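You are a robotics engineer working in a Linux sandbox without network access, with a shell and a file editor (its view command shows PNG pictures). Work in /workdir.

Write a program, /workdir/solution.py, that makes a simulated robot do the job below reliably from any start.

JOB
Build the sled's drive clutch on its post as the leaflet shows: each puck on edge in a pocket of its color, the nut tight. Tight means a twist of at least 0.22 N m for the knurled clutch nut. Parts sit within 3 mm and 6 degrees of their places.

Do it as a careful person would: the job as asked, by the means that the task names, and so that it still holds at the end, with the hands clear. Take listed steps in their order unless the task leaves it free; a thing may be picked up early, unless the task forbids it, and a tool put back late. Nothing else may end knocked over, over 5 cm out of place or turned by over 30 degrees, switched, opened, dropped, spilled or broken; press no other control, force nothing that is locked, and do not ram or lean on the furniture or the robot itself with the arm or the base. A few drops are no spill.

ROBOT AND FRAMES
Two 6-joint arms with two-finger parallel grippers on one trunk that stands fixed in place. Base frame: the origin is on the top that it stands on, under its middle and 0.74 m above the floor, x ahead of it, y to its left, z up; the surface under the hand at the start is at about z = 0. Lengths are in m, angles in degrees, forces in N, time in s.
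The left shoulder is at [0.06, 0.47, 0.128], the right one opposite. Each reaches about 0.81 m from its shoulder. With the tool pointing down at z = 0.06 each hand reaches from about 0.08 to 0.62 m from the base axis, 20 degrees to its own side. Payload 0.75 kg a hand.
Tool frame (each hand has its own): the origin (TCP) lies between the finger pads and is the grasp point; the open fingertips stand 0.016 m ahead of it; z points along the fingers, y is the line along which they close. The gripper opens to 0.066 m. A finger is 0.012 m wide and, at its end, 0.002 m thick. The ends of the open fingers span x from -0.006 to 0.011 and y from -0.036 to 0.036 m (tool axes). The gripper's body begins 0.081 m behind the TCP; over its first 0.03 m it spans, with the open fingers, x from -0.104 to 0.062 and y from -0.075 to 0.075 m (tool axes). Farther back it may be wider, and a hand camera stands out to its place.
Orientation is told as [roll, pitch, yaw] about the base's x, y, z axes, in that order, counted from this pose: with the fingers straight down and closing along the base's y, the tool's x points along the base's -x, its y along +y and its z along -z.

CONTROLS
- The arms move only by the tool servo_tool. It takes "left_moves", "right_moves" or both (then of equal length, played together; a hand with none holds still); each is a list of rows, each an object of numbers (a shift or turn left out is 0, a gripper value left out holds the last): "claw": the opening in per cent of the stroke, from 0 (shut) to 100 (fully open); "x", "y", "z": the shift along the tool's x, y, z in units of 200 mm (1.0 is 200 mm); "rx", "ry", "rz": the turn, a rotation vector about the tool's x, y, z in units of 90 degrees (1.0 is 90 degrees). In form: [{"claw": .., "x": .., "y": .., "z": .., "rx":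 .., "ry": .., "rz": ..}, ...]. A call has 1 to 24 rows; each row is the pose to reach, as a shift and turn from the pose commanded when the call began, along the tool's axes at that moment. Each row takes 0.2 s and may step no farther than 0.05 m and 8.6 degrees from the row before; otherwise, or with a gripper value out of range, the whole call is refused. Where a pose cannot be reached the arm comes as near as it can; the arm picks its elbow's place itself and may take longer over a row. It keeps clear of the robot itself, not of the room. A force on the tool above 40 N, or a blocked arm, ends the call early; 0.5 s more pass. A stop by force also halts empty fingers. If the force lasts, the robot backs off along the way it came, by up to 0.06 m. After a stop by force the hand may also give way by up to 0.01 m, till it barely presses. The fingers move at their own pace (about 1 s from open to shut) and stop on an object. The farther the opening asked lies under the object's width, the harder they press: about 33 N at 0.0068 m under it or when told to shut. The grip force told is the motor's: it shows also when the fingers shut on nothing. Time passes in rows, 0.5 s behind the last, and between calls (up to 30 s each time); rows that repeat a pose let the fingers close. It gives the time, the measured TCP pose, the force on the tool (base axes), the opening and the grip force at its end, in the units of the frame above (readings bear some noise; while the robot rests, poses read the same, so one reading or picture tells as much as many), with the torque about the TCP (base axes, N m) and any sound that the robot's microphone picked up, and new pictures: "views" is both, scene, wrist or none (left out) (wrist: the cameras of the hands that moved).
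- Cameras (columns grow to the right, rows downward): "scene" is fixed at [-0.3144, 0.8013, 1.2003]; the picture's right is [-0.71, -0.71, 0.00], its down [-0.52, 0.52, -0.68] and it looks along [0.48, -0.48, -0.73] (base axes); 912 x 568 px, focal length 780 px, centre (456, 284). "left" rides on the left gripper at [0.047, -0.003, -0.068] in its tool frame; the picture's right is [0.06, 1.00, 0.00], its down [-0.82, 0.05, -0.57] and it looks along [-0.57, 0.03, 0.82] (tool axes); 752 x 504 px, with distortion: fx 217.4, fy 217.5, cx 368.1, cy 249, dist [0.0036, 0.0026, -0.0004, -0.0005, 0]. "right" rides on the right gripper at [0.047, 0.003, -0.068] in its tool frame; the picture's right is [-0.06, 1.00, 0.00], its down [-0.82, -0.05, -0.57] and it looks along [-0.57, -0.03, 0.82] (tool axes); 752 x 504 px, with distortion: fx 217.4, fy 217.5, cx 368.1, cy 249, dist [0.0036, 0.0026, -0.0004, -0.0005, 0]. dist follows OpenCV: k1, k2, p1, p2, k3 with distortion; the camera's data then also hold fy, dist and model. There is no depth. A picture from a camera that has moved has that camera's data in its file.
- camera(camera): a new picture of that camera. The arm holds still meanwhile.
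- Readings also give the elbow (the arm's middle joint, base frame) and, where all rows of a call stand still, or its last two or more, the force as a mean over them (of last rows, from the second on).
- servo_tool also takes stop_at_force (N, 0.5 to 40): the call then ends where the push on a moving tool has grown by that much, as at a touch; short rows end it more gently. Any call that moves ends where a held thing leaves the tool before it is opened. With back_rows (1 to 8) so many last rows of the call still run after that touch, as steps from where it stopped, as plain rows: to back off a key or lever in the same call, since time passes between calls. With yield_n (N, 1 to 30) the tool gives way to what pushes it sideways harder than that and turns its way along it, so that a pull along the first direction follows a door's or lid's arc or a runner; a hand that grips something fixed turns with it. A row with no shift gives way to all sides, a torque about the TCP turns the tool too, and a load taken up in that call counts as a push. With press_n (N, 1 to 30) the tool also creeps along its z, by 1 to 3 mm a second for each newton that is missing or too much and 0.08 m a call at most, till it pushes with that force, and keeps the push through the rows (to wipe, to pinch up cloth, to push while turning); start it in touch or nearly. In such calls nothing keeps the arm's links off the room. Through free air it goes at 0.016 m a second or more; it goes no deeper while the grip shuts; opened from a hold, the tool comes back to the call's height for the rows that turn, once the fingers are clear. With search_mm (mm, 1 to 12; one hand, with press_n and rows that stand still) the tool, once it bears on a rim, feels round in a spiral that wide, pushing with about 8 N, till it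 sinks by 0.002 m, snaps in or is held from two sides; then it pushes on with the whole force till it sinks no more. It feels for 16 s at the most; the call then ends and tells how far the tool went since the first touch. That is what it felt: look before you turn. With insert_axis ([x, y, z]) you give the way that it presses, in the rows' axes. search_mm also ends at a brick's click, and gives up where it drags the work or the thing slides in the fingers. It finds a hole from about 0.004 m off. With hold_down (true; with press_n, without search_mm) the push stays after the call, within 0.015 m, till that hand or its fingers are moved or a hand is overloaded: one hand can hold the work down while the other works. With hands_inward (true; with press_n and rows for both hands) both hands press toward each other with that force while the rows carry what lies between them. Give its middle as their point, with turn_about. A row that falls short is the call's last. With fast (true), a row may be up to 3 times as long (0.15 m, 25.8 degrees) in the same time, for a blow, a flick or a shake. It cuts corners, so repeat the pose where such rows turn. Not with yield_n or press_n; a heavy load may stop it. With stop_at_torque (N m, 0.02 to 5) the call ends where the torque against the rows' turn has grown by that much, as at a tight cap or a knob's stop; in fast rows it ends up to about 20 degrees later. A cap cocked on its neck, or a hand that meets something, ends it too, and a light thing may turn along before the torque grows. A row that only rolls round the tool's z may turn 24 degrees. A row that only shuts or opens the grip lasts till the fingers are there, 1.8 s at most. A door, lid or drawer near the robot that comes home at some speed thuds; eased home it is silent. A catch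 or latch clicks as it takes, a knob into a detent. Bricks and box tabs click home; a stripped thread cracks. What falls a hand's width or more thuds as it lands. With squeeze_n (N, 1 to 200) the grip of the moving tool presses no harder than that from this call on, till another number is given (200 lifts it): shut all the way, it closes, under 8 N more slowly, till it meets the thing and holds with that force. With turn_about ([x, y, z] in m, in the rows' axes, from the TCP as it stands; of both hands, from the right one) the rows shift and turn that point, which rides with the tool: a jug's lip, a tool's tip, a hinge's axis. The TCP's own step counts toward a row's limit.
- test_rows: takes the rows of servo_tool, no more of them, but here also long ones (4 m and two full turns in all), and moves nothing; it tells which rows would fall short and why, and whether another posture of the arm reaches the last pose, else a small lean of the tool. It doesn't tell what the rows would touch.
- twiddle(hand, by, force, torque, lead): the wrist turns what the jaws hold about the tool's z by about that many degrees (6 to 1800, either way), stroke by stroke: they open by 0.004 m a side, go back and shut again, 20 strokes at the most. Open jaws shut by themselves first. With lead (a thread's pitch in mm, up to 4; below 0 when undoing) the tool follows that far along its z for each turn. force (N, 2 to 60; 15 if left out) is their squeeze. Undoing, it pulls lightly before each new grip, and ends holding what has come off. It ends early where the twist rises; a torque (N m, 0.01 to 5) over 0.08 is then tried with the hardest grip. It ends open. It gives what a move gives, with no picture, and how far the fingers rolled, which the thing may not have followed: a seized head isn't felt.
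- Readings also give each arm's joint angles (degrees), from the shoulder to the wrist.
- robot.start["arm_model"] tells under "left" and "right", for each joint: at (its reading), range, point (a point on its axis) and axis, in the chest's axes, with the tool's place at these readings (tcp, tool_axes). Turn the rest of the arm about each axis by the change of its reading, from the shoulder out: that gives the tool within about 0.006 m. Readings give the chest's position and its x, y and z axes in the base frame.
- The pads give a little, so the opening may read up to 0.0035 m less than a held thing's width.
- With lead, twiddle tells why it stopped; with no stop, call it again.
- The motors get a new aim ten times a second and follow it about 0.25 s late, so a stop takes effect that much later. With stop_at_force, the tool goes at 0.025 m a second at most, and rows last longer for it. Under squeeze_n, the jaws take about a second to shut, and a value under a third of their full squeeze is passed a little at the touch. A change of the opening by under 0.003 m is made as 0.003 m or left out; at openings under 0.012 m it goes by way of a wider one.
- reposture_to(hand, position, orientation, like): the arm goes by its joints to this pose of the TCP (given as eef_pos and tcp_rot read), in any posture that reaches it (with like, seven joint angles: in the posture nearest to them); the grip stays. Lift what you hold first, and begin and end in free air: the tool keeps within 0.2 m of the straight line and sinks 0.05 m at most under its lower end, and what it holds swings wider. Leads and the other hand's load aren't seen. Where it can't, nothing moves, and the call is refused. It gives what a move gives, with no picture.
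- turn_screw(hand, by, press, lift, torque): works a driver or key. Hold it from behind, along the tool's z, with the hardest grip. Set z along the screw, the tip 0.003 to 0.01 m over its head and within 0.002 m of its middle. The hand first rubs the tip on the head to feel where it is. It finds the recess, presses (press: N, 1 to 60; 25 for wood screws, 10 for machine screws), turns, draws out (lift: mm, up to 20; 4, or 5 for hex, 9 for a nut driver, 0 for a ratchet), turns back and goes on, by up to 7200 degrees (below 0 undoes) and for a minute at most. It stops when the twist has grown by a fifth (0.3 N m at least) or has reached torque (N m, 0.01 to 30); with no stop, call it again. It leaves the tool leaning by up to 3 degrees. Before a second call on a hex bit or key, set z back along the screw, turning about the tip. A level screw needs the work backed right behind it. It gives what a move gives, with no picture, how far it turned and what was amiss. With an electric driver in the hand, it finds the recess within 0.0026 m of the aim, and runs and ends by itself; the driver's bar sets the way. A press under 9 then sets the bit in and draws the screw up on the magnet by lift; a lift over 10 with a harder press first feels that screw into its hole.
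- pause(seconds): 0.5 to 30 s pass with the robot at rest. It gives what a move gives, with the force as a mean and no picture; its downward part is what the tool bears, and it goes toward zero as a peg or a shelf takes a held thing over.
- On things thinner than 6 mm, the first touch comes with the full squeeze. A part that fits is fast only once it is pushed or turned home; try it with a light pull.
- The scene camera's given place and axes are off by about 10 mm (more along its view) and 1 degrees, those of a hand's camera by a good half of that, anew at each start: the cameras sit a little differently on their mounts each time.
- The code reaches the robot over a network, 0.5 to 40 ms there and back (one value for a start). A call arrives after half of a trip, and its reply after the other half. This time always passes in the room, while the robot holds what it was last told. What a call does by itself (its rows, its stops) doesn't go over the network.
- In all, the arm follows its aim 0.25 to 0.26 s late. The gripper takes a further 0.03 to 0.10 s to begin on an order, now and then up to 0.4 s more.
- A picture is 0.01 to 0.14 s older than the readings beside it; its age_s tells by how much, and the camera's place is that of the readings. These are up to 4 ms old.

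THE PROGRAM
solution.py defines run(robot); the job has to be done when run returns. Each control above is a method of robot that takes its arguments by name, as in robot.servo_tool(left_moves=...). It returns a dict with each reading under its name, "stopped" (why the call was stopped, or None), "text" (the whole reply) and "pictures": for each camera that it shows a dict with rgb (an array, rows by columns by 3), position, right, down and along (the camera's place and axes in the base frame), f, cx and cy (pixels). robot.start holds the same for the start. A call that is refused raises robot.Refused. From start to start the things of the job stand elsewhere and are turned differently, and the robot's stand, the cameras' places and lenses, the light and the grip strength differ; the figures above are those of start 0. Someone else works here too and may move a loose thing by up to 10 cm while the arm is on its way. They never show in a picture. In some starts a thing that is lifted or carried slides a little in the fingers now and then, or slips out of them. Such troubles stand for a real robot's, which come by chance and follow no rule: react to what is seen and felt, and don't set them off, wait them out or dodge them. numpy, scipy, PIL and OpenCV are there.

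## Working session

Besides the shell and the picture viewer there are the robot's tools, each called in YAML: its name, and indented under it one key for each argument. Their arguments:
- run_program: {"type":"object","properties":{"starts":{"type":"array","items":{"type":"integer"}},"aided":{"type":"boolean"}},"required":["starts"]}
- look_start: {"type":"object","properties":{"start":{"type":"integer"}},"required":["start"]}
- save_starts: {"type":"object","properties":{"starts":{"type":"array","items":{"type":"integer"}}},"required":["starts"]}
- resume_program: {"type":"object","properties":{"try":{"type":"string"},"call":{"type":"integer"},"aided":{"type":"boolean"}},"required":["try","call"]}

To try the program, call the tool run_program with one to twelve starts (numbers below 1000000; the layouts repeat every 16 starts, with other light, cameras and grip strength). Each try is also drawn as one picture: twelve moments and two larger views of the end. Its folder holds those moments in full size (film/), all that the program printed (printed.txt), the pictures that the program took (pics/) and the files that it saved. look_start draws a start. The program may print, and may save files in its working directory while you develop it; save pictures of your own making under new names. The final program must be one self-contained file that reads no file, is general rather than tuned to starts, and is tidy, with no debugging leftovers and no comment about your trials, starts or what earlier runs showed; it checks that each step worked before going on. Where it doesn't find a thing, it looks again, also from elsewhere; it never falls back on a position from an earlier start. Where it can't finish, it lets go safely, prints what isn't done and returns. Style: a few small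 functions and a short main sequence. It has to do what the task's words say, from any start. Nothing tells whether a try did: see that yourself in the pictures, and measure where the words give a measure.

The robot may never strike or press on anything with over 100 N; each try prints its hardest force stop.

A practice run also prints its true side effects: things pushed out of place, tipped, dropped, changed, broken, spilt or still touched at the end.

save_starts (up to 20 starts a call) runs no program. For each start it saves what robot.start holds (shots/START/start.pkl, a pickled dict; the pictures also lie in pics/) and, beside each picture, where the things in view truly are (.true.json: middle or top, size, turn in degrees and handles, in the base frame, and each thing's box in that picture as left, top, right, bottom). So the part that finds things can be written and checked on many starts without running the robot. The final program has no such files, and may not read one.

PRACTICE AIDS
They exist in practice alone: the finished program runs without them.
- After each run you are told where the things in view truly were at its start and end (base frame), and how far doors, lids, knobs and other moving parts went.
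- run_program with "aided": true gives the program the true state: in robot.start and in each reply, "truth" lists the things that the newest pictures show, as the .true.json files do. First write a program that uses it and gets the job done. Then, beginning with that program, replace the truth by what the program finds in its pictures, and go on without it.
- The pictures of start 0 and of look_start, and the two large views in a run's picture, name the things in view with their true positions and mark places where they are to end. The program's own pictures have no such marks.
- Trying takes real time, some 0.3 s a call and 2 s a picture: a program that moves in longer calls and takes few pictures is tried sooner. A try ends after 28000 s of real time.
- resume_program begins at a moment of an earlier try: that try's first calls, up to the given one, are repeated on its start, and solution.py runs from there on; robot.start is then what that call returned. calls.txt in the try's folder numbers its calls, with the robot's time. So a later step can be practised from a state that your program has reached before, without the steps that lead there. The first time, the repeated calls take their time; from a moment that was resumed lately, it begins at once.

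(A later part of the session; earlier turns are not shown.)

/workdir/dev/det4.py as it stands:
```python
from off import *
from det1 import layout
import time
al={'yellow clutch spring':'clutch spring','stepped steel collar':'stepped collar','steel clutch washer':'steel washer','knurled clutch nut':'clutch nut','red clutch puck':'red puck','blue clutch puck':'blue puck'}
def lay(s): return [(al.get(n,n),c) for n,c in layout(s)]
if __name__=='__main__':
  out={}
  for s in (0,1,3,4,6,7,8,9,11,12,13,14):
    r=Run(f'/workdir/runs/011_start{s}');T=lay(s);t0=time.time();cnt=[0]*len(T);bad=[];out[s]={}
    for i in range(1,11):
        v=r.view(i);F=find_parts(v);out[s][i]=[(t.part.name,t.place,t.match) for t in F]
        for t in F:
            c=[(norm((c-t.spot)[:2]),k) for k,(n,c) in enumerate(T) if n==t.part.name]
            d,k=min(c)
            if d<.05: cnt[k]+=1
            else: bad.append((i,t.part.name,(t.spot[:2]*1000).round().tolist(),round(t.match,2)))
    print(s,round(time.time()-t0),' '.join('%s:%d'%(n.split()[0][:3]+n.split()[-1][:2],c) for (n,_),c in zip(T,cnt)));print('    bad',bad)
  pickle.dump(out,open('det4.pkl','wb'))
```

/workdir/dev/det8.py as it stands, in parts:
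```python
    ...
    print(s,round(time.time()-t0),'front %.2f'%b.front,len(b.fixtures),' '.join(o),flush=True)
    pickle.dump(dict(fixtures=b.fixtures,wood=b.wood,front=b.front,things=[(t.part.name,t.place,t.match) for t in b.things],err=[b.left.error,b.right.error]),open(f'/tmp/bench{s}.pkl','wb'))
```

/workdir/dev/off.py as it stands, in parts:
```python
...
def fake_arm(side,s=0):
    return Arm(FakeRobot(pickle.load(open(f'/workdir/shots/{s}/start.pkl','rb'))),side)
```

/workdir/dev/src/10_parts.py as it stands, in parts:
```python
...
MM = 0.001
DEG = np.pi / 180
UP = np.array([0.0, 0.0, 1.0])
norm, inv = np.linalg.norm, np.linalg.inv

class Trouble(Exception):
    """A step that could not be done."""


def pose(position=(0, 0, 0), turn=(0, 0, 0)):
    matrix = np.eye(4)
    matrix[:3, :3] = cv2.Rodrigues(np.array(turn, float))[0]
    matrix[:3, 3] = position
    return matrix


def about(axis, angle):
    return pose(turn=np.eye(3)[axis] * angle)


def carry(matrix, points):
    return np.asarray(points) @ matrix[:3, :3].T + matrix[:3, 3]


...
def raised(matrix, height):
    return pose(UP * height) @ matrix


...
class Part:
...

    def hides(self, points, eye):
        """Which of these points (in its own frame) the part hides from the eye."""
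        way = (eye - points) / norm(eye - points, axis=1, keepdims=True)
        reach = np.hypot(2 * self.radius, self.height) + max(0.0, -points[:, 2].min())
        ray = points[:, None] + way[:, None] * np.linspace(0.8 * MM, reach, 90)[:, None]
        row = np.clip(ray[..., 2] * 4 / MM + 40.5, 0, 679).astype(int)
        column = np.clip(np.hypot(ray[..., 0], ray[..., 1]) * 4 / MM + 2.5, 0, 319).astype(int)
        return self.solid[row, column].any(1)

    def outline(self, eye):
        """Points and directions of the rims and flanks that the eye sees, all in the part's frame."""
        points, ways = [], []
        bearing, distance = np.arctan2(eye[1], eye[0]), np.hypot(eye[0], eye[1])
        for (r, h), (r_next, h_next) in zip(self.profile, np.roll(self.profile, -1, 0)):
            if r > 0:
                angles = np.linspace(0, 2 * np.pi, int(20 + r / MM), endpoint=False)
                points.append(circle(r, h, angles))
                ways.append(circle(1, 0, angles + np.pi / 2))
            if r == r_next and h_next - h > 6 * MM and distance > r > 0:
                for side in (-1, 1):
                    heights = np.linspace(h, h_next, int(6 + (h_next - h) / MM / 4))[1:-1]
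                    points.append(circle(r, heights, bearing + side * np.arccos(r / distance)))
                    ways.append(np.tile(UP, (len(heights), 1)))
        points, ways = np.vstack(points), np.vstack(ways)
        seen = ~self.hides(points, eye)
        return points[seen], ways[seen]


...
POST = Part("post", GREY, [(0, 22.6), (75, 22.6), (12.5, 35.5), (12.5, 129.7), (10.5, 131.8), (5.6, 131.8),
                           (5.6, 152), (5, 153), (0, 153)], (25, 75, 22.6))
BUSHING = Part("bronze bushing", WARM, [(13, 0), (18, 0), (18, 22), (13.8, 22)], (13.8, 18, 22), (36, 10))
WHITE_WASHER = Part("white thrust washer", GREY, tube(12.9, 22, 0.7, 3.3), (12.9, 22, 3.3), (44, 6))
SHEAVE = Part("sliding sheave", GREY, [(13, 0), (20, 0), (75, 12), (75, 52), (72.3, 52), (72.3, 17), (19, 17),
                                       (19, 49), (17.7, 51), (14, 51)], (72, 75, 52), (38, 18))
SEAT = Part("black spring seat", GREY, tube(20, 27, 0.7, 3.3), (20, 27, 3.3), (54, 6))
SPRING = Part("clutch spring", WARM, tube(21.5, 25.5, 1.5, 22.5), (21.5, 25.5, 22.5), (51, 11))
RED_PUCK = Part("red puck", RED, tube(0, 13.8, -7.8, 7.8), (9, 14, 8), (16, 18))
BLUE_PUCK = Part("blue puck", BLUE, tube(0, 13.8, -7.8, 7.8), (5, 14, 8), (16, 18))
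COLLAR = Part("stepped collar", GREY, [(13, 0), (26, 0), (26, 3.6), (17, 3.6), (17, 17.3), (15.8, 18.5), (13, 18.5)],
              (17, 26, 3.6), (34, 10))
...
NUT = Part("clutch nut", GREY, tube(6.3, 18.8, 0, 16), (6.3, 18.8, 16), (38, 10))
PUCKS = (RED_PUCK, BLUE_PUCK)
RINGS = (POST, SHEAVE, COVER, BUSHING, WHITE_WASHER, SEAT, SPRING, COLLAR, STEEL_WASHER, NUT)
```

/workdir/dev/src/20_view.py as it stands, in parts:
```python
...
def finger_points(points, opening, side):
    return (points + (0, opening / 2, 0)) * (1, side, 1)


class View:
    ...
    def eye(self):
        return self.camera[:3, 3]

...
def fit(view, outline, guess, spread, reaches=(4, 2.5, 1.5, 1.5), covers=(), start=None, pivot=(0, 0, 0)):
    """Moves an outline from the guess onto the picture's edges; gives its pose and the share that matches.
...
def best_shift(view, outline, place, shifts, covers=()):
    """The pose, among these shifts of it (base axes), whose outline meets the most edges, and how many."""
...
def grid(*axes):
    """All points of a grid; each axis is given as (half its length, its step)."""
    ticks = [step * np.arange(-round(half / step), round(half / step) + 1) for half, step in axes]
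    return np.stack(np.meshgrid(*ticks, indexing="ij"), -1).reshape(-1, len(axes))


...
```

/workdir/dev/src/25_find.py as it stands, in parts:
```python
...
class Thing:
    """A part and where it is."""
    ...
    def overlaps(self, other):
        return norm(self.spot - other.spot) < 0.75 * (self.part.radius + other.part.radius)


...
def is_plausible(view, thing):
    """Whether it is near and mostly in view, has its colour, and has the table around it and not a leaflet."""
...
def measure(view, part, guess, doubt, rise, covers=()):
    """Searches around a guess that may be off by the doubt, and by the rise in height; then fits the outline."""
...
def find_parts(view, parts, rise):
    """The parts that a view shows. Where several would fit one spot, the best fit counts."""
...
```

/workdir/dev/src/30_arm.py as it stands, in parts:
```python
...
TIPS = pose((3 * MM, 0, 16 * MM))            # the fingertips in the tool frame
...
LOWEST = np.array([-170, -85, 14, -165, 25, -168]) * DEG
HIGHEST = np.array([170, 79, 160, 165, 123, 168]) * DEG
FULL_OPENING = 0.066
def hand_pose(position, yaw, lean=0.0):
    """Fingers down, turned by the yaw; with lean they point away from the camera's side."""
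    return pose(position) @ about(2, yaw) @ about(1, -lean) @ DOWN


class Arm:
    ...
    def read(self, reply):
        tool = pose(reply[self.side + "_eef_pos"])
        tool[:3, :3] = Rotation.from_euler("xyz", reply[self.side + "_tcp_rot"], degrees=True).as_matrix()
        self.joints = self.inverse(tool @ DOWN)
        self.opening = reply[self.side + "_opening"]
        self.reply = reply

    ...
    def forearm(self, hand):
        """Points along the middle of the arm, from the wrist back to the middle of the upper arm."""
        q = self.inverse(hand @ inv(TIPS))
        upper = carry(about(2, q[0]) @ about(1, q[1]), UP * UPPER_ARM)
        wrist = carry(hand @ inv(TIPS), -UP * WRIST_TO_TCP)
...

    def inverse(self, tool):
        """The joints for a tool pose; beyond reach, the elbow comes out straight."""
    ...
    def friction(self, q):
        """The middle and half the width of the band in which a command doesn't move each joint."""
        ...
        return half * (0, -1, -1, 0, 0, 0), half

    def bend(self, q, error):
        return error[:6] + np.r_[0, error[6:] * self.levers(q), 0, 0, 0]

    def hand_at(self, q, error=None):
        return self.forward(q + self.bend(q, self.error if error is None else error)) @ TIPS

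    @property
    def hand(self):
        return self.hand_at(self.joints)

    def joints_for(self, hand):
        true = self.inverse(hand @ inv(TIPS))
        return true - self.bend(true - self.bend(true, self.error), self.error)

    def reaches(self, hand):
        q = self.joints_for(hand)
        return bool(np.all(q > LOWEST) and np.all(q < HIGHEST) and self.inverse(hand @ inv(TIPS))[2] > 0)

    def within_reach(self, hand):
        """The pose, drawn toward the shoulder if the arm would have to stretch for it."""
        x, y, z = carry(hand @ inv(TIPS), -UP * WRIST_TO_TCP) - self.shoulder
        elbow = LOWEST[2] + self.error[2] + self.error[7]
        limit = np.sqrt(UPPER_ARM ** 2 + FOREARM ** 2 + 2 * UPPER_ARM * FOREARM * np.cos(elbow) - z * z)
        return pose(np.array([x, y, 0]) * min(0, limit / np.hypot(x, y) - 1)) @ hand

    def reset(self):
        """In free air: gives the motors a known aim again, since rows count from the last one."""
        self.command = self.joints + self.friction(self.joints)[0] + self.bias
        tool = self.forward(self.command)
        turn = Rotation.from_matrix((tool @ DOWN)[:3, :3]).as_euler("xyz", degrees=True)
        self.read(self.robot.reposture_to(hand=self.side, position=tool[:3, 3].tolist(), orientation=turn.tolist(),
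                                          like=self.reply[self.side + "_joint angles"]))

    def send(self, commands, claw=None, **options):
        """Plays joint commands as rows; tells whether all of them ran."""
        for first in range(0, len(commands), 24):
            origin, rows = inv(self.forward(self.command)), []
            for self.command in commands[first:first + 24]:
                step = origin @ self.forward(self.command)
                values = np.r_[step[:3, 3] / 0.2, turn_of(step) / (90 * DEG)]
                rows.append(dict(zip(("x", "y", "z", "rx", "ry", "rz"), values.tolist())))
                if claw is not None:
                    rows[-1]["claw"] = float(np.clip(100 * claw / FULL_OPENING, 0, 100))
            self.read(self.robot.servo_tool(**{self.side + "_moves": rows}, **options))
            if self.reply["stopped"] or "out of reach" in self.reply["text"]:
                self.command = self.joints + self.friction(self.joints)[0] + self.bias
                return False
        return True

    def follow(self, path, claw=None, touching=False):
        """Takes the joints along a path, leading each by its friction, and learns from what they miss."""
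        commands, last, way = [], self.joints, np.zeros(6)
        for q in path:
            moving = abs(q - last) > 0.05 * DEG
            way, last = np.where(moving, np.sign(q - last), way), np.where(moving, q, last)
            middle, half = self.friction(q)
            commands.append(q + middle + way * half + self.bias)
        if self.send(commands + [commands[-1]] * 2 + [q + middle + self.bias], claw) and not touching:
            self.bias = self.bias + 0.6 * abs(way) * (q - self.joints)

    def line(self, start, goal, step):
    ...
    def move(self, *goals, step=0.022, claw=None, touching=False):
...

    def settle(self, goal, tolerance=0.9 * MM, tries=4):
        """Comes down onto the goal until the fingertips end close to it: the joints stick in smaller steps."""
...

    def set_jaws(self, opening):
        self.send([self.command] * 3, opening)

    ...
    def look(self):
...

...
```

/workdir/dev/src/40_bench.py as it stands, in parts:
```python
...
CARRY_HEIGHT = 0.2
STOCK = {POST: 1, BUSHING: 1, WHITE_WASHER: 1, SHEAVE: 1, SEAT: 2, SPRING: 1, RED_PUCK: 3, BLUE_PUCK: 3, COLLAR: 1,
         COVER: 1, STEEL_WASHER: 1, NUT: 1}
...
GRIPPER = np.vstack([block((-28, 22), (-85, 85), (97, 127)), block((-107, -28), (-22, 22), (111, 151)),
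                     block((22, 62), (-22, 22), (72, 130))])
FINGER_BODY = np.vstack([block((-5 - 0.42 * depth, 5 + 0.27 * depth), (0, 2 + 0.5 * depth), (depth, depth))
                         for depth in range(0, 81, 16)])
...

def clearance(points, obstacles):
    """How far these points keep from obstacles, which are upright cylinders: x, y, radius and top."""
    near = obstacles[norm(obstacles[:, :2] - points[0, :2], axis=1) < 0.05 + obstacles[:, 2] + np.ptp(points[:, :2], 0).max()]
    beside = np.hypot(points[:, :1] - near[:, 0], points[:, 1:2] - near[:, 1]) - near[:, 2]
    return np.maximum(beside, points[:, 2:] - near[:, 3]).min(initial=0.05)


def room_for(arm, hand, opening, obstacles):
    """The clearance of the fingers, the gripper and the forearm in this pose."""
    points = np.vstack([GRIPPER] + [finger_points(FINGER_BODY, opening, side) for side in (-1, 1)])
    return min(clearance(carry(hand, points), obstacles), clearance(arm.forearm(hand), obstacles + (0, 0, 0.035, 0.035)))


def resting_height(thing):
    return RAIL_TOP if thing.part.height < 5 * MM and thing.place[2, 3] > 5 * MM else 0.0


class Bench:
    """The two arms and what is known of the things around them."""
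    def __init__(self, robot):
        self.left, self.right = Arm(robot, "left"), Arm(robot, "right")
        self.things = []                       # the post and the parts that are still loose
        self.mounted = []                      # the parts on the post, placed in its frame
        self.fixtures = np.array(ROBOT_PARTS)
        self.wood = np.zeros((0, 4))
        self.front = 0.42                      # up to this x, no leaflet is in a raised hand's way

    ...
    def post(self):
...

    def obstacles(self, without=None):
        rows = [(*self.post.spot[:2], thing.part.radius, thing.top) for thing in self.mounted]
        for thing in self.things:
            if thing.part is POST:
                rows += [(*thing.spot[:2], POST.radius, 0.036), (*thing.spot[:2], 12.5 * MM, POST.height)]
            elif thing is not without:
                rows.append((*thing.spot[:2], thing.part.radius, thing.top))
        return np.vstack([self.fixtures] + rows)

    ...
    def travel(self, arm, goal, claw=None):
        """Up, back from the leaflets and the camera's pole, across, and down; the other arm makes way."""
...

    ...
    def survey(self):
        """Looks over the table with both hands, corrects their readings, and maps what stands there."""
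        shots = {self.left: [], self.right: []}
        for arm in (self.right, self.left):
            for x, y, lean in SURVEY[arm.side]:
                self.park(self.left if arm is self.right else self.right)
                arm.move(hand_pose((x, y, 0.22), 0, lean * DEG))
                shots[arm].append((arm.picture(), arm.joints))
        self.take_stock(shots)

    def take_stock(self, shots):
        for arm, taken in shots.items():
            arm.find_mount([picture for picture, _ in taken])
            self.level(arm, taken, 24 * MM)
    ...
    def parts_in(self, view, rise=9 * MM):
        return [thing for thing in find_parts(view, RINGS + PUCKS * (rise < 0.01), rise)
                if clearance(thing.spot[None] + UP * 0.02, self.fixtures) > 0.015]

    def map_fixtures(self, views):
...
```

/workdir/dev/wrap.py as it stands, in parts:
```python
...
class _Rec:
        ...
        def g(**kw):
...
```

View /workdir/v/a.png

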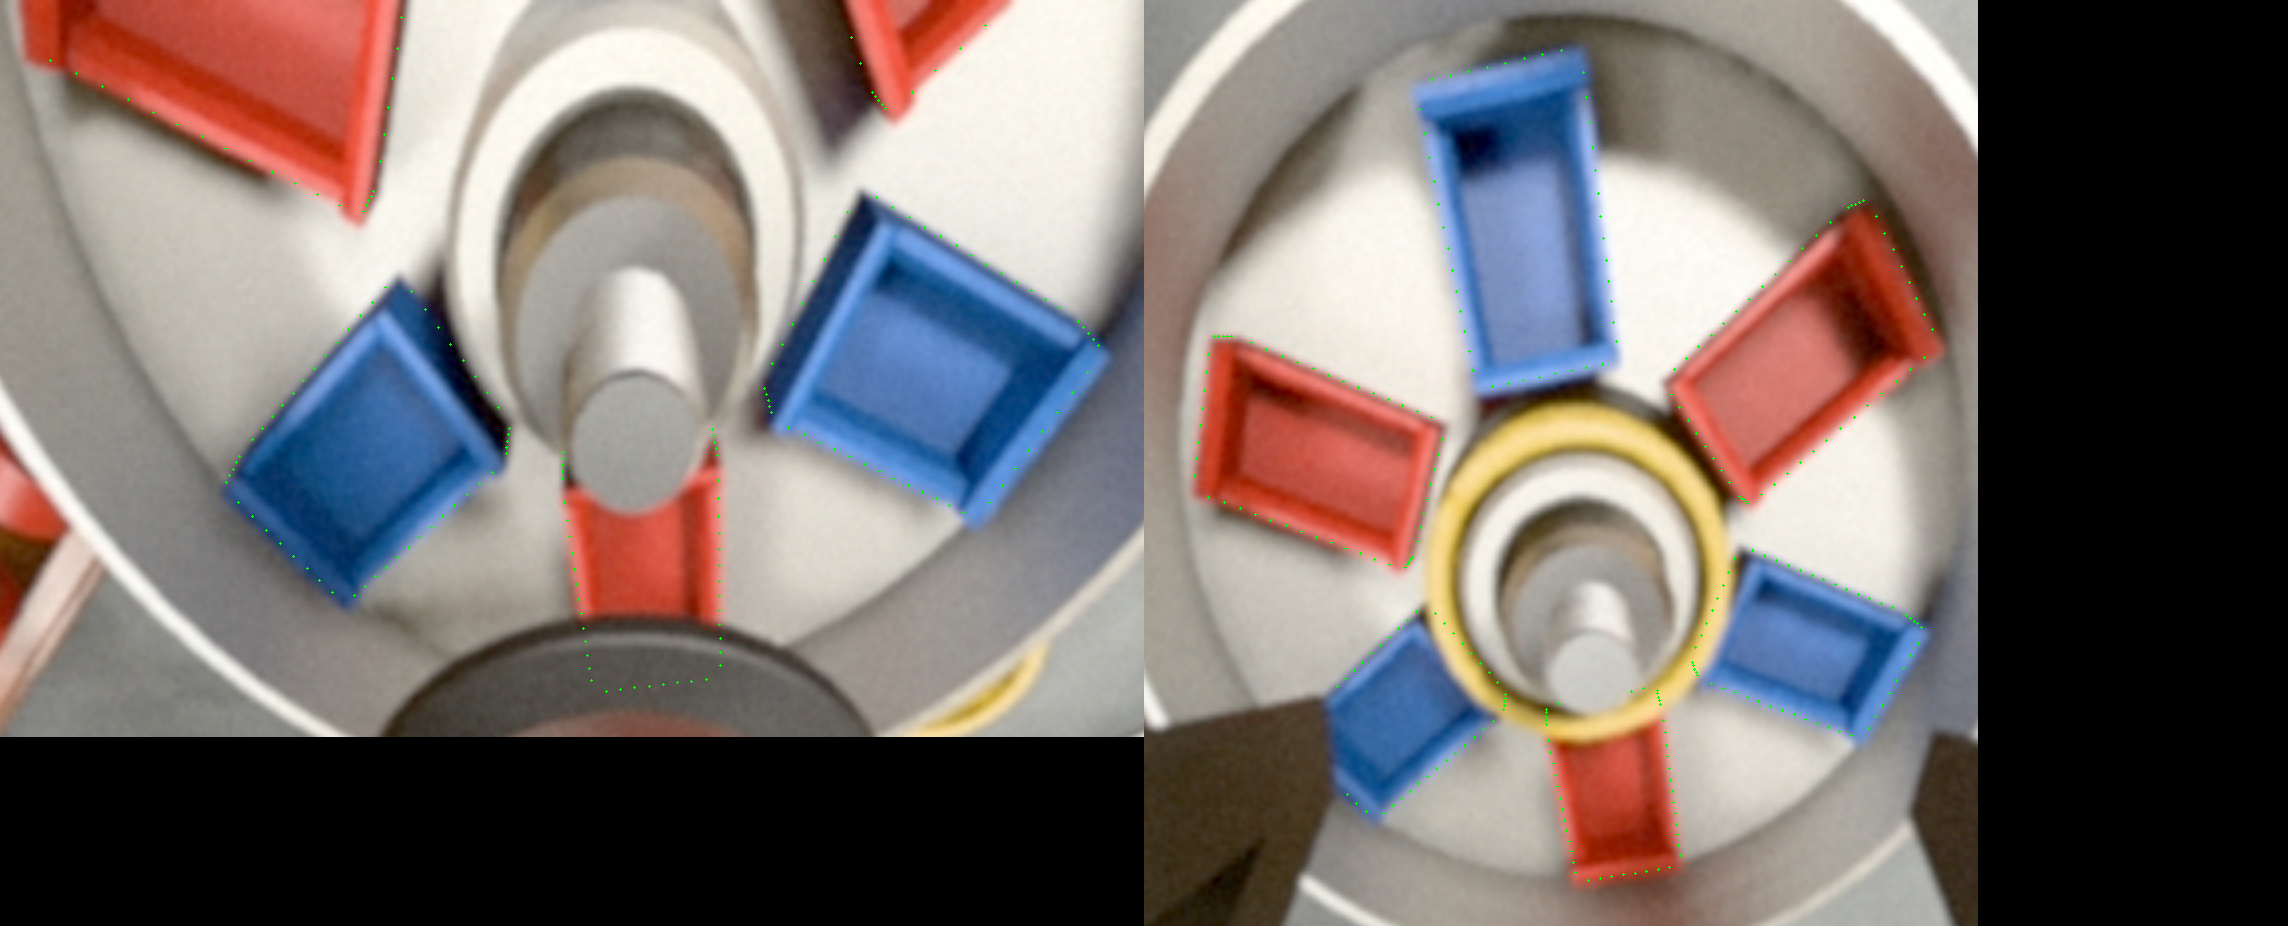

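```bash
cd /workdir/dev; python3 - <<'E'
p='src/10_parts.py';s=open(p).read()
i=s.index('    def hides(');j=s.index('    def outline(')
s=s[:i]+'''    def hides(self, points, eye):
        """Which of these points (in its own frame) the part hides from the eye."""
        way = (eye - points) / norm(eye - points, axis=1, keepdims=True)
        middle, size = UP * self.height / 2, np.hypot(self.radius, self.height / 2)
        along = ((middle - points) * way).sum(1, keepdims=True)
        near = norm(points + along * way - middle, axis=1) < size
        steps = np.maximum(along[near] + np.linspace(-size, size, 100), 0.8 * MM)
        ray = points[near, None] + way[near, None] * steps[..., None]
        row = np.clip(ray[..., 2] * 4 / MM + 40.5, 0, 679).astype(int)
        column = np.clip(np.hypot(ray[..., 0], ray[..., 1]) * 4 / MM + 2.5, 0, 319).astype(int)
        near[near] = self.solid[row, column].any(1)
        return near

'''+s[j:]
s=s.replace('''class Trouble(Exception):
    """A step that could not be done."""
''','''class Trouble(Exception):
    """The job can't be finished."""


class Mishap(Exception):
    """A step went wrong and may be tried again."""
''')
s=s.replace("(44, 6))","(44, 7))").replace("(54, 6))","(54, 7))").replace("(16, 18))","(16, 15))")
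s+='''POCKET = np.array([(29.3, -11.65, 16.5), (65.5, 11.65, 28.6)]) * MM    # a box in the sheave; red ones at 0, 120, 240 deg
PUCK_SEAT = np.array([47.3, 0, 33]) * MM


def box_outline(corners, eye):
    """Points and directions of the edges that bound a box as the eye sees it."""
    points, ways, facing = [], [], np.array([eye < corners[0], eye > corners[1]])
    for axis, i, j in np.ndindex(3, 2, 2):
        b, c = (axis + 1) % 3, (axis + 2) % 3
        if facing[i, b] != facing[j, c]:
            edge = np.linspace(*corners, 3 + int(np.ptp(corners[:, axis]) / (2 * MM)))[1:-1]
            edge[:, b], edge[:, c] = corners[i, b], corners[j, c]
            points.append(edge)
            ways.append(np.tile(np.eye(3)[axis], (len(edge), 1)))
    return np.vstack(points), np.vstack(ways)


def joined(pieces):
    """One outline from several, each given with its pose."""
    def outline(eye):
        edges = [(place, *piece(carry(inv(place), eye))) for piece, place in pieces]
        return (np.vstack([carry(place, points) for place, points, _ in edges]),
                np.vstack([ways @ place[:3, :3].T for place, _, ways in edges]))
    return outline
'''
open(p,'w').write(s)

p='src/30_arm.py';s=open(p).read()
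s=s.replace('''        """Plays joint commands as rows; tells whether all of them ran."""''','''        """Plays joint commands as rows."""''')
s=s.replace('''                self.command = self.joints + self.friction(self.joints)[0] + self.bias
                return False
        return True
''','''                self.command = self.resting_command()
                raise Mishap(f"the {self.side} arm was stopped: {self.reply['stopped']}")
''')
s=s.replace('''        self.command = self.joints + self.friction(self.joints)[0] + self.bias
        tool =''','''        self.command = self.resting_command()
        tool =''')
s=s.replace('''    def reset(self):''','''    def resting_command(self):
        return self.joints + self.friction(self.joints)[0] + self.bias

    def bearing(self, point):
        return np.arctan2(point[1] - self.shoulder[1], point[0] - self.shoulder[0])

    def reset(self):''')
s=s.replace('''        if self.send(commands + [commands[-1]] * 2 + [q + middle + self.bias], claw) and not touching:
''','''        self.send(commands + [commands[-1]] * 2 + [q + middle + self.bias], claw)
        if not touching:
''')
s=s.replace('''    def reaches(self, hand):
        q = self.joints_for(hand)
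        return bool(np.all(q > LOWEST) and np.all(q < HIGHEST) and self.inverse(hand @ inv(TIPS))[2] > 0)
''','''    def reaches(self, hand, margin=0.0):
        q = self.joints_for(hand)
        return bool(np.all(q > LOWEST + margin * np.array([0, 0, 1, 0, 0, 0])) and np.all(q < HIGHEST)
                    and self.inverse(hand @ inv(TIPS))[2] > 0)
''')
s=s.replace('''        self.send([self.command] * 3, opening)''','''        self.send([self.command] * 6, opening)''')
open(p,'w').write(s)

p='src/40_bench.py';s=open(p).read()
s=s.replace('''    """The clearance of the fingers, the gripper and the forearm in this pose."""
    points = np.vstack([GRIPPER] + [finger_points(FINGER_BODY, opening, side) for side in (-1, 1)])
    return min(clearance(carry(hand, points), obstacles), clearance(arm.forearm(hand), obstacles + (0, 0, 0.035, 0.035)))


def resting_height(thing):
    return RAIL_TOP if thing.part.height < 5 * MM and thing.place[2, 3] > 5 * MM else 0.0
''','''    """The clearance of the gripper, the arm and the fingers in this pose; the fingers may pass closer."""
    fingers = np.vstack([finger_points(FINGER_BODY, opening, side) for side in (-1, 1)])
    return min(clearance(carry(hand, GRIPPER), obstacles), clearance(carry(hand, fingers), obstacles) + 0.012,
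               clearance(arm.forearm(hand), obstacles + (0, 0, 0.03, 0.03)))
''')
s=s.replace('''    def obstacles(self, without=None):
        rows = [(*self.post.spot[:2], thing.part.radius, thing.top) for thing in self.mounted]
''','''    @property
    def stack(self):
        """The post and all that is on it, as (part, pose) pairs."""
        return [(POST, self.post.place)] + [(thing.part, self.post.place @ thing.place) for thing in self.mounted]

    def count(self, part):
        return sum(thing.part is part for thing in self.things + self.mounted)

    def obstacles(self, without=None, finished=False):
        """All that is in a hand's way now, or will be when the clutch is finished."""
        rows = [(*self.post.spot[:2], thing.part.radius, thing.top) for thing in self.mounted]
        rows += [(*self.post.spot[:2], 0.075, 0.12), (*self.post.spot[:2], 0.026, 0.137)] * finished
''')
s=s.replace('''        return [thing for thing in find_parts(view, RINGS + PUCKS * (rise < 0.01), rise)
                if clearance(thing.spot[None] + UP * 0.02, self.fixtures) > 0.015]
''','''        """What a view shows on the table: not a leaflet's drawing, the idler's hub or a part on the post."""
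        covers = self.stack if self.mounted else []
        return [thing for thing in find_parts(view, RINGS + PUCKS * (rise < 0.01), rise)
                if clearance(thing.spot[None] + UP * 0.02, self.fixtures) > 0.015
                and not any(part.hides(carry(inv(place), thing.spot[None]), carry(inv(place), view.eye))[0]
                            for part, place in covers)]

    def look_at(self, spot):
        """Looks down on a spot from the nearer hand and adds what was missing."""
        arm = self.left if spot[1] > 0 else self.right
        lean = np.clip(1.3 * (spot[0] - 0.2), 0, 28 * DEG)
        hand = arm.within_reach(hand_pose(spot + (-0.25 * np.tan(lean), 0, CARRY_HEIGHT), 0, lean))
        if arm.reaches(hand, -DEG) and room_for(arm, hand, FULL_OPENING, self.fixtures) > 0.02:
            self.travel(arm, hand, FULL_OPENING)
            for thing in sorted(self.parts_in(arm.look()), key=lambda thing: -thing.match):
                if (thing.match > 0.42 and self.count(thing.part) < STOCK[thing.part]
                        and not any(thing.overlaps(other) for other in self.things)):
                    self.things.append(thing)

    def look_for(self, part, near):
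        """Looks at a spot and then farther and farther from it, till no part of this kind is missing."""
        spots = [np.array([x, y, 0]) for x in (0.13, 0.3, 0.47, 0.64) for y in (-0.5, -0.3, -0.1, 0.1, 0.3, 0.55)]
        for spot in [near] + sorted(spots, key=lambda spot: norm(spot - near)):
            if self.count(part) < STOCK[part]:
                self.look_at(spot)
        if self.count(part) < STOCK[part]:
            raise Trouble(f"the {part.name} can't be found")
''')
s=s.replace('''        self.take_stock(shots)

''','''        self.take_stock(shots)
        for part in STOCK:
            self.look_for(part, np.array([self.front + 0.1, -0.2, 0]))

''')
open(p,'w').write(s)
E
cat > src/50_handle.py <<'E'


# ---------------------------------------------------------------- picking up and putting down

HOVER = 0.03          # of the fingertips over a part, for the last look
ENOUGH_ROOM = 8 * MM
ANY_LEAN = (0, 10, 20, 30)


def jaws_for(part):
    return min(FULL_OPENING, part.width + 0.02)


def on_edge(thing):
    return abs(thing.place[2, 2]) < 0.5


def grip_pose(thing, yaw, lean):
    return hand_pose(thing.spot + UP * (thing.top - thing.part.depth), yaw, lean)


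def grip_yaw(thing, wanted):
    """A ring may be gripped at any yaw, a puck by its faces only."""
    if not on_edge(thing):
        return wanted
    across = np.arctan2(thing.place[0, 2], -thing.place[1, 2])
    return across + np.pi * np.round((wanted - across) / np.pi)


def best_grip(arm, thing, leans, obstacles):
    """The yaw and lean at which the arm takes a thing with room and ease, and that room (below 0 if there is none)."""
    options, bearing = [(-1.0, -1.0, 0.0, 0.0)], arm.bearing(thing.spot)
    for yaw in {grip_yaw(thing, bearing + turn * DEG) for turn in range(-150, 151, 15)}:
        for lean in np.array(leans) * DEG:
            hand = grip_pose(thing, yaw, lean)
            if arm.reaches(hand, 8 * DEG) and arm.reaches(raised(hand, thing.part.depth + HOVER)):
                room = room_for(arm, hand, jaws_for(thing.part), obstacles)
                strain = 8 * abs(lean) + 2 * abs(yaw - bearing) + 30 * max(0, 40 * DEG - arm.joints_for(hand)[2])
                options.append((min(room, 0.022) - strain * MM, room, yaw, lean))
    return max(options)[1:]


def holds(arm, part):
    return abs(arm.opening - part.width + 1.2 * MM) < 3.5 * MM


def pick_up(bench, arm, thing, leans):
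    """Takes a thing after a close look at it; gives it placed in the hand's frame."""
    part = thing.part
    for _ in range(3):
        room, yaw, lean = best_grip(arm, thing, leans, bench.obstacles(without=thing))
        if room < 0:
            raise Mishap(f"no room to take the {part.name}")
        bench.travel(arm, raised(grip_pose(thing, yaw, lean), part.depth + HOVER), jaws_for(part))
        view, expected = arm.look(), thing.spot
        seen = measure(view, part, thing.place, 0.02, 0.012, bench.stack)
        LOG("seen", view, seen)
        if not is_plausible(view, seen):
            bench.things.remove(thing)
            raise Mishap(f"the {part.name} isn't where it was")
        thing.place = seen.place
        if norm(thing.spot - expected) < 0.015:
            break
    grip = grip_pose(thing, grip_yaw(thing, yaw), lean)
    arm.move(raised(grip, part.depth + 8 * MM), raised(grip, part.depth), step=8 * MM)
    arm.settle(raised(grip, part.depth), 1.5 * MM, 2)
    arm.move(grip, step=4 * MM, touching=True)
    held = Thing(part, inv(arm.hand) @ thing.place)
    held.place[1, 3] = 0
    arm.set_jaws(0)
    bench.things.remove(thing)
    LOG("gripped", arm, held)
    arm.move(raised(grip, 0.03), step=8 * MM)
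    if not holds(arm, part):
        raise Mishap(f"the {part.name} isn't in the hand")
    return held


def check_hold(arm, view, held):
    """Measures anew how the part sits in the fingers."""
    part, guess = held.part, view.hand @ held.place
    shifts = grid((7 * MM, 0.7 * MM), (0.7 * MM, 0.7 * MM), (7 * MM, MM)) @ view.hand[:3, :3].T
    start = best_shift(view, part.outline, guess, shifts)[0]
    tilt = (1 if part in PUCKS else 5) * DEG
    place, match = fit(view, part.outline, guess, [4 * MM] * 3 + [tilt, tilt, 0.1 * DEG], start=start)
    LOG("held", view, held, place, match)
    if match < 0.3 or not holds(arm, part):
        raise Mishap(f"the {part.name} has shifted in the fingers")
    held.place = inv(view.hand) @ place


def hand_for(held, position, yaw, lean=0.0):
    """The hand's pose that holds a ring level at this position, or a puck on edge with this lean."""
    if held.part in PUCKS:
        return hand_pose(position, yaw, lean) @ pose(-held.place[:3, 3])
    heading = -held.place[0, :3]
    return pose(position) @ about(2, yaw - np.arctan2(heading[1], heading[0])) @ inv(held.place)


def let_go(arm, part, margin, rise):
    arm.bias = arm.bias * (part.radius < 0.05)     # the load is off the arm
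    arm.move(arm.hand, touching=True)
    arm.set_jaws(min(FULL_OPENING, part.width + margin))
    arm.move(raised(arm.hand, rise), step=8 * MM)


def free_spot(bench, arm, held, leans):
    """A hand pose that sets a held part down on clear table, where the left hand can take it at any later time."""
    part, obstacles = held.part, bench.obstacles(finished=True)
    spots = grid((0.18, 0.015), (0.42, 0.015), (0, 1)) + (0.27, 0.26, 0)
    effort = np.max([np.maximum(norm(spots - each.shoulder * (1, 1, 0), axis=1), 0.3) for each in (arm, bench.left)], 0)
    for spot in spots[np.argsort(effort + 0.1 * norm(spots - bench.post.spot, axis=1) * (arm is bench.left))]:
        if clearance(spot[None] - UP, np.vstack([obstacles, bench.wood]), 1) < part.radius + 0.03:
            continue
        for turn, lean in ((0, 0), (0, 20), (-30, 0), (30, 0), (-30, 20), (30, 20), (-60, 20), (60, 20)):
            hand = hand_for(held, spot + UP * part.radius * (part in PUCKS), arm.bearing(spot) + turn * DEG, lean * DEG)
            if (arm.reaches(hand, 15 * DEG) and room_for(arm, hand, jaws_for(part), obstacles) > 2 * ENOUGH_ROOM
                    and best_grip(bench.left, Thing(part, hand @ held.place), leans, obstacles)[0] > 2 * ENOUGH_ROOM):
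                return hand
    raise Trouble(f"no free spot for the {part.name}")


def set_aside(bench, arm, held):
    hand = free_spot(bench, arm, held, (0, 10, 20) if held.part in PUCKS else (0,))
    hand = raised(hand, max(0.0, -hand[2, 3]))
    bench.travel(arm, raised(hand, 0.03))
    LOG("aside", arm, held, hand)
    arm.move(raised(hand, -5 * MM), step=5 * MM, touching=True)
    place = arm.hand @ held.place
    place[2, 3] = held.part.radius * (held.part in PUCKS)
    let_go(arm, held.part, 0.02, 0.04)
    bench.things.append(Thing(held.part, place))


def bring_near(bench, thing):
    """Moves a thing into the left hand's reach, with whichever hand has more room at it."""
    obstacles = bench.obstacles(without=thing)
    arm = max((bench.left, bench.right), key=lambda arm: min(0.02, best_grip(arm, thing, ANY_LEAN, obstacles)[0]))
    set_aside(bench, arm, pick_up(bench, arm, thing, ANY_LEAN))


def leans_for(part):
    return (0,) if part in (NUT, SHEAVE) else (0, 10, 20, 30) if part in PUCKS else (0, 10, 20)


def fetch(bench, part):
    """Gets a part of this kind into the left hand."""
    for _ in range(3):
        thing = max((thing for thing in bench.things if thing.part is part), key=lambda thing: thing.spot[1])
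        if best_grip(bench.left, thing, leans_for(part), bench.obstacles(without=thing))[0] > ENOUGH_ROOM:
            return pick_up(bench, bench.left, thing, leans_for(part))
        bring_near(bench, thing)
    raise Mishap(f"the {part.name} is out of the left hand's reach")


def clear_around_post(bench):
    """Moves away the parts that the growing clutch would wall in."""
    for thing in [thing for thing in bench.things if thing.part not in (POST, BUSHING, WHITE_WASHER, SHEAVE)]:
        obstacles = bench.obstacles(without=thing, finished=True)
        if max(best_grip(arm, thing, ANY_LEAN, obstacles)[0] for arm in (bench.left, bench.right)) < ENOUGH_ROOM:
            bring_near(bench, thing)
E
python3 - <<'E'
p='/workdir/dev/src/40_bench.py';s=open(p).read()
i=s.index('def clearance');j=s.index('def room_for')
s=s[:i]+'''def clearance(points, obstacles, most=0.05):
    """How far these points keep from obstacles, which are upright cylinders: x, y, radius and top."""
    extent = most + obstacles[:, 2] + norm(np.ptp(points[:, :2], axis=0))
    near = obstacles[norm(obstacles[:, :2] - points[0, :2], axis=1) < extent]
    beside = np.hypot(points[:, :1] - near[:, 0], points[:, 1:2] - near[:, 1]) - near[:, 2]
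    return np.maximum(beside, points[:, 2:] - near[:, 3]).min(initial=most)


'''+s[j:]
open(p,'w').write(s)
E
cat > pl1.py <<'E'
from off import *
from det4 import lay
import time
LOG=lambda *a:None
P={p.name:p for p in STOCK}
def bench_true(s):
    b=Bench.__new__(Bench);b.left,b.right=fake_arm('left'),fake_arm('right');b.mounted=[]
    d=pickle.load(open(f'/tmp/bench{s}.pkl','rb'));b.fixtures=d['fixtures'];b.wood=d['wood'];b.front=d['front']
    b.things=[Thing(P[n],pl,m) for n,pl,m in d['things']];b.left.error,b.right.error=d['err']
    if s==12: b.things.append(Thing(COLLAR,pose((.678,-.33,0))))
    return b
if __name__=='__main__':
  for s in (0,1,3,4,6,7,8,9,11,12,13,14)[int(sys.argv[1])::2]:
    b=bench_true(s);t0=time.time();o=[]
    for t in sorted(b.things,key=lambda t:(list(STOCK).index(t.part),-t.spot[1])):
        if t.part is POST: continue
        ob=b.obstacles(without=t,finished=t.part not in (BUSHING,WHITE_WASHER,SHEAVE));g=best_grip(b.left,t,leans_for(t.part),ob)
        txt='%s:L%d,%d,%d'%(t.part.name.split()[0][:2]+t.part.name.split()[-1][:2],g[0]*1000,g[1]/DEG,g[2]/DEG)
        if g[0]<ENOUGH_ROOM:
            arm=max((b.left,b.right),key=lambda a:min(.02,best_grip(a,t,ANY_LEAN,ob)[0]));g=best_grip(arm,t,ANY_LEAN,ob)
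            txt=txt.split(':')[0]+':>%s%d,%d,%d'%(arm.side[0],g[0]*1000,g[1]/DEG,g[2]/DEG)
            if g[0]<ENOUGH_ROOM: txt+='!!!'
            else:
                held=Thing(t.part,inv(grip_pose(t,g[1],g[2]))@t.place)
                try: h=free_spot(b,arm,held,(0,10,20) if t.part in PUCKS else (0,));txt+='@%d,%d'%tuple(h[:2,3]*1000)
                except Trouble: txt+='@NONE'
        o.append(txt)
    print(s,round(time.time()-t0),' '.join(o),flush=True)
E
export OMP_NUM_THREADS=1 OPENBLAS_NUM_THREADS=1; time (python3 pl1.py 0 >/tmp/o0 2>&1 &  python3 pl1.py 1 >/tmp/o1 2>&1; wait); cat /tmp/o0 /tmp/o1
```

```text
0 3 brbu:L28,-47,10 whwa:L22,-42,20 slsh:L50,-31,0 blse:>r21,43,20@119,5 blse:>r23,8,10@120,5 clsp:L11,-157,10 repu:L10,0,29 repu:L17,0,0 repu:L18,-1,29 blpu:L17,0,10 blpu:>r16,-1,0@104,5 blpu:>r16,-1,0@104,5 stco:>r23,23,0@120,4 clco:L50,9,0 stwa:>r27,47,0@119,5 clnu:L48,-76,0
3 3 brbu:L25,-52,10 whwa:L33,-42,20 slsh:L50,-16,0 blse:>l22,-47,29@165,200 blse:>r23,38,10@119,5 clsp:L19,-137,20 repu:L12,0,29 repu:L17,-1,0 repu:L13,-1,29 blpu:L21,3,20 blpu:>r17,1,0@104,5 blpu:>r21,-2,0@104,5 stco:>r37,26,0@120,5 clco:L50,7,0 stwa:>r22,33,0@119,4 clnu:>r39,39,0@119,5
6 4 brbu:L45,-53,0 whwa:L21,-48,20 slsh:L50,35,0 blse:L19,-37,20 blse:>l22,-41,29@150,289 clsp:L29,-45,20 repu:L9,-1,29 repu:L16,-1,10 repu:L19,-3,29 blpu:L15,1,0 blpu:>r19,-2,0@104,5 blpu:>r19,-1,0@104,5 stco:L16,-111,20 clco:L50,13,0 stwa:>r31,38,0@119,4 clnu:>r29,45,0@119,5
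8 2 brbu:L37,-67,0 whwa:L23,-42,20 slsh:L50,-3,0 blse:>l24,-47,29@299,335 blse:>r32,68,10@120,-9 clsp:L19,-20,20 repu:L11,0,29 repu:L16,0,0 repu:>r14,2,0@104,5 blpu:L14,-1,20 blpu:>r17,-2,0@104,5 blpu:>r17,-2,0@104,5 stco:L18,-65,0 clco:L50,10,0 stwa:>r23,32,0@119,-9 clnu:L34,-78,0
11 2 brbu:L23,-59,0 whwa:L24,-38,20 slsh:L50,-52,0 blse:L14,-57,20 blse:>r29,70,0@105,-40 clsp:L14,-133,10 repu:L19,90,10 repu:L17,0,0 repu:>r20,1,0@104,-24 blpu:L20,-1,29 blpu:>r15,0,0@104,-24 blpu:>r12,0,0@104,-24 stco:L12,-5,10 clco:L50,5,0 stwa:>r24,48,0@105,-39 clnu:>r48,39,0@104,-24
13 5 brbu:L26,-80,0 whwa:>r22,41,20@119,-10 slsh:L50,-69,0 blse:>r26,49,20@119,-24 blse:>r26,71,0@105,-40 clsp:>r19,112,29@120,-24 repu:L12,0,29 repu:>r17,-1,0@104,-9 repu:>r16,-1,0@104,-9 blpu:>r17,-1,0@104,-9 blpu:>r16,0,0@104,-9 blpu:>r19,0,0@104,-9 stco:>r44,10,0@105,-40 clco:L50,-21,0 stwa:>r26,49,0@104,-24 clnu:>r32,37,0@104,-25
1 5 brbu:L35,-79,0 whwa:>r16,-14,29@119,5 slsh:L50,-46,0 blse:>r21,55,29@120,5 blse:>r36,93,0@120,5 clsp:L25,-87,20 repu:L9,-2,29 repu:L18,-1,29 repu:>r17,0,0@104,5 blpu:>r11,-1,0@104,-9 blpu:>r17,0,0@104,5 blpu:>r30,0,0@104,5 stco:>r37,66,0@120,5 clco:L50,-6,0 stwa:>r25,24,0@119,5 clnu:>r18,90,29@105,4
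4 3 brbu:L26,-53,0 whwa:L23,-34,20 slsh:L50,-10,0 blse:>l24,-53,29@149,185 blse:>r24,68,0@105,-39 clsp:L24,-78,20 repu:L10,0,29 repu:L16,0,0 repu:>r18,0,0@104,5 blpu:L18,-1,29 blpu:>r18,0,0@104,5 blpu:>r19,0,0@104,5 stco:L25,-80,0 clco:L50,1,0 stwa:>r26,45,0@120,-9 clnu:>r50,63,0@119,-9
7 3 brbu:L25,-58,0 whwa:L32,-42,20 slsh:L50,22,0 blse:L30,-48,20 blse:>l22,-51,29@165,290 clsp:L26,-20,0 repu:L12,0,29 repu:L16,0,0 repu:L15,0,0 blpu:L16,0,0 blpu:L16,0,29 blpu:>r21,-1,0@104,5 stco:>r44,46,0@120,4 clco:L50,13,0 stwa:>r27,69,0@119,5 clnu:L27,-61,0
9 3 brbu:L26,-122,0 whwa:L25,-40,20 slsh:L50,-79,0 blse:>r22,43,10@104,-40 blse:>r27,36,0@105,-55 clsp:L13,-15,20 repu:L10,0,29 repu:L18,-1,29 repu:>r15,-2,0@104,-24 blpu:>r18,-2,0@104,-24 blpu:>r15,0,0@104,-24 blpu:>r18,0,0@104,-24 stco:>r50,31,0@104,-39 clco:L50,0,0 stwa:>r24,42,0@104,-55 clnu:>r40,25,0@104,-39
12 5 brbu:L31,49,0 whwa:>r22,41,20@104,-25 slsh:L50,-42,0 blse:>r22,36,20@104,-39 blse:>r26,74,0@105,-40 clsp:L15,53,0 repu:L12,2,29 repu:L14,0,29 repu:>r15,-1,0@104,5 blpu:>r15,-1,0@104,5 blpu:>r18,0,0@104,5 blpu:>r17,0,0@104,5 stco:>r23,-47,29@105,-40 clco:L50,0,0 stwa:>r22,37,0@104,-24 clnu:>r23,77,20@104,4
14 4 brbu:L34,-64,0 whwa:L29,-43,20 slsh:L50,5,0 blse:>l24,-48,29@254,290 blse:>r35,68,10@119,35 clsp:L18,-106,20 repu:L11,0,29 repu:L16,0,0 repu:>r13,2,0@104,5 blpu:L19,0,20 blpu:>r18,0,0@104,5 blpu:>r19,0,0@104,5 stco:L27,50,0 clco:L45,0,0 stwa:>r22,47,0@120,20 clnu:>l20,14,29@254,290
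real	0m22.729s
user	0m40.592s
sys	0m1.776s
```

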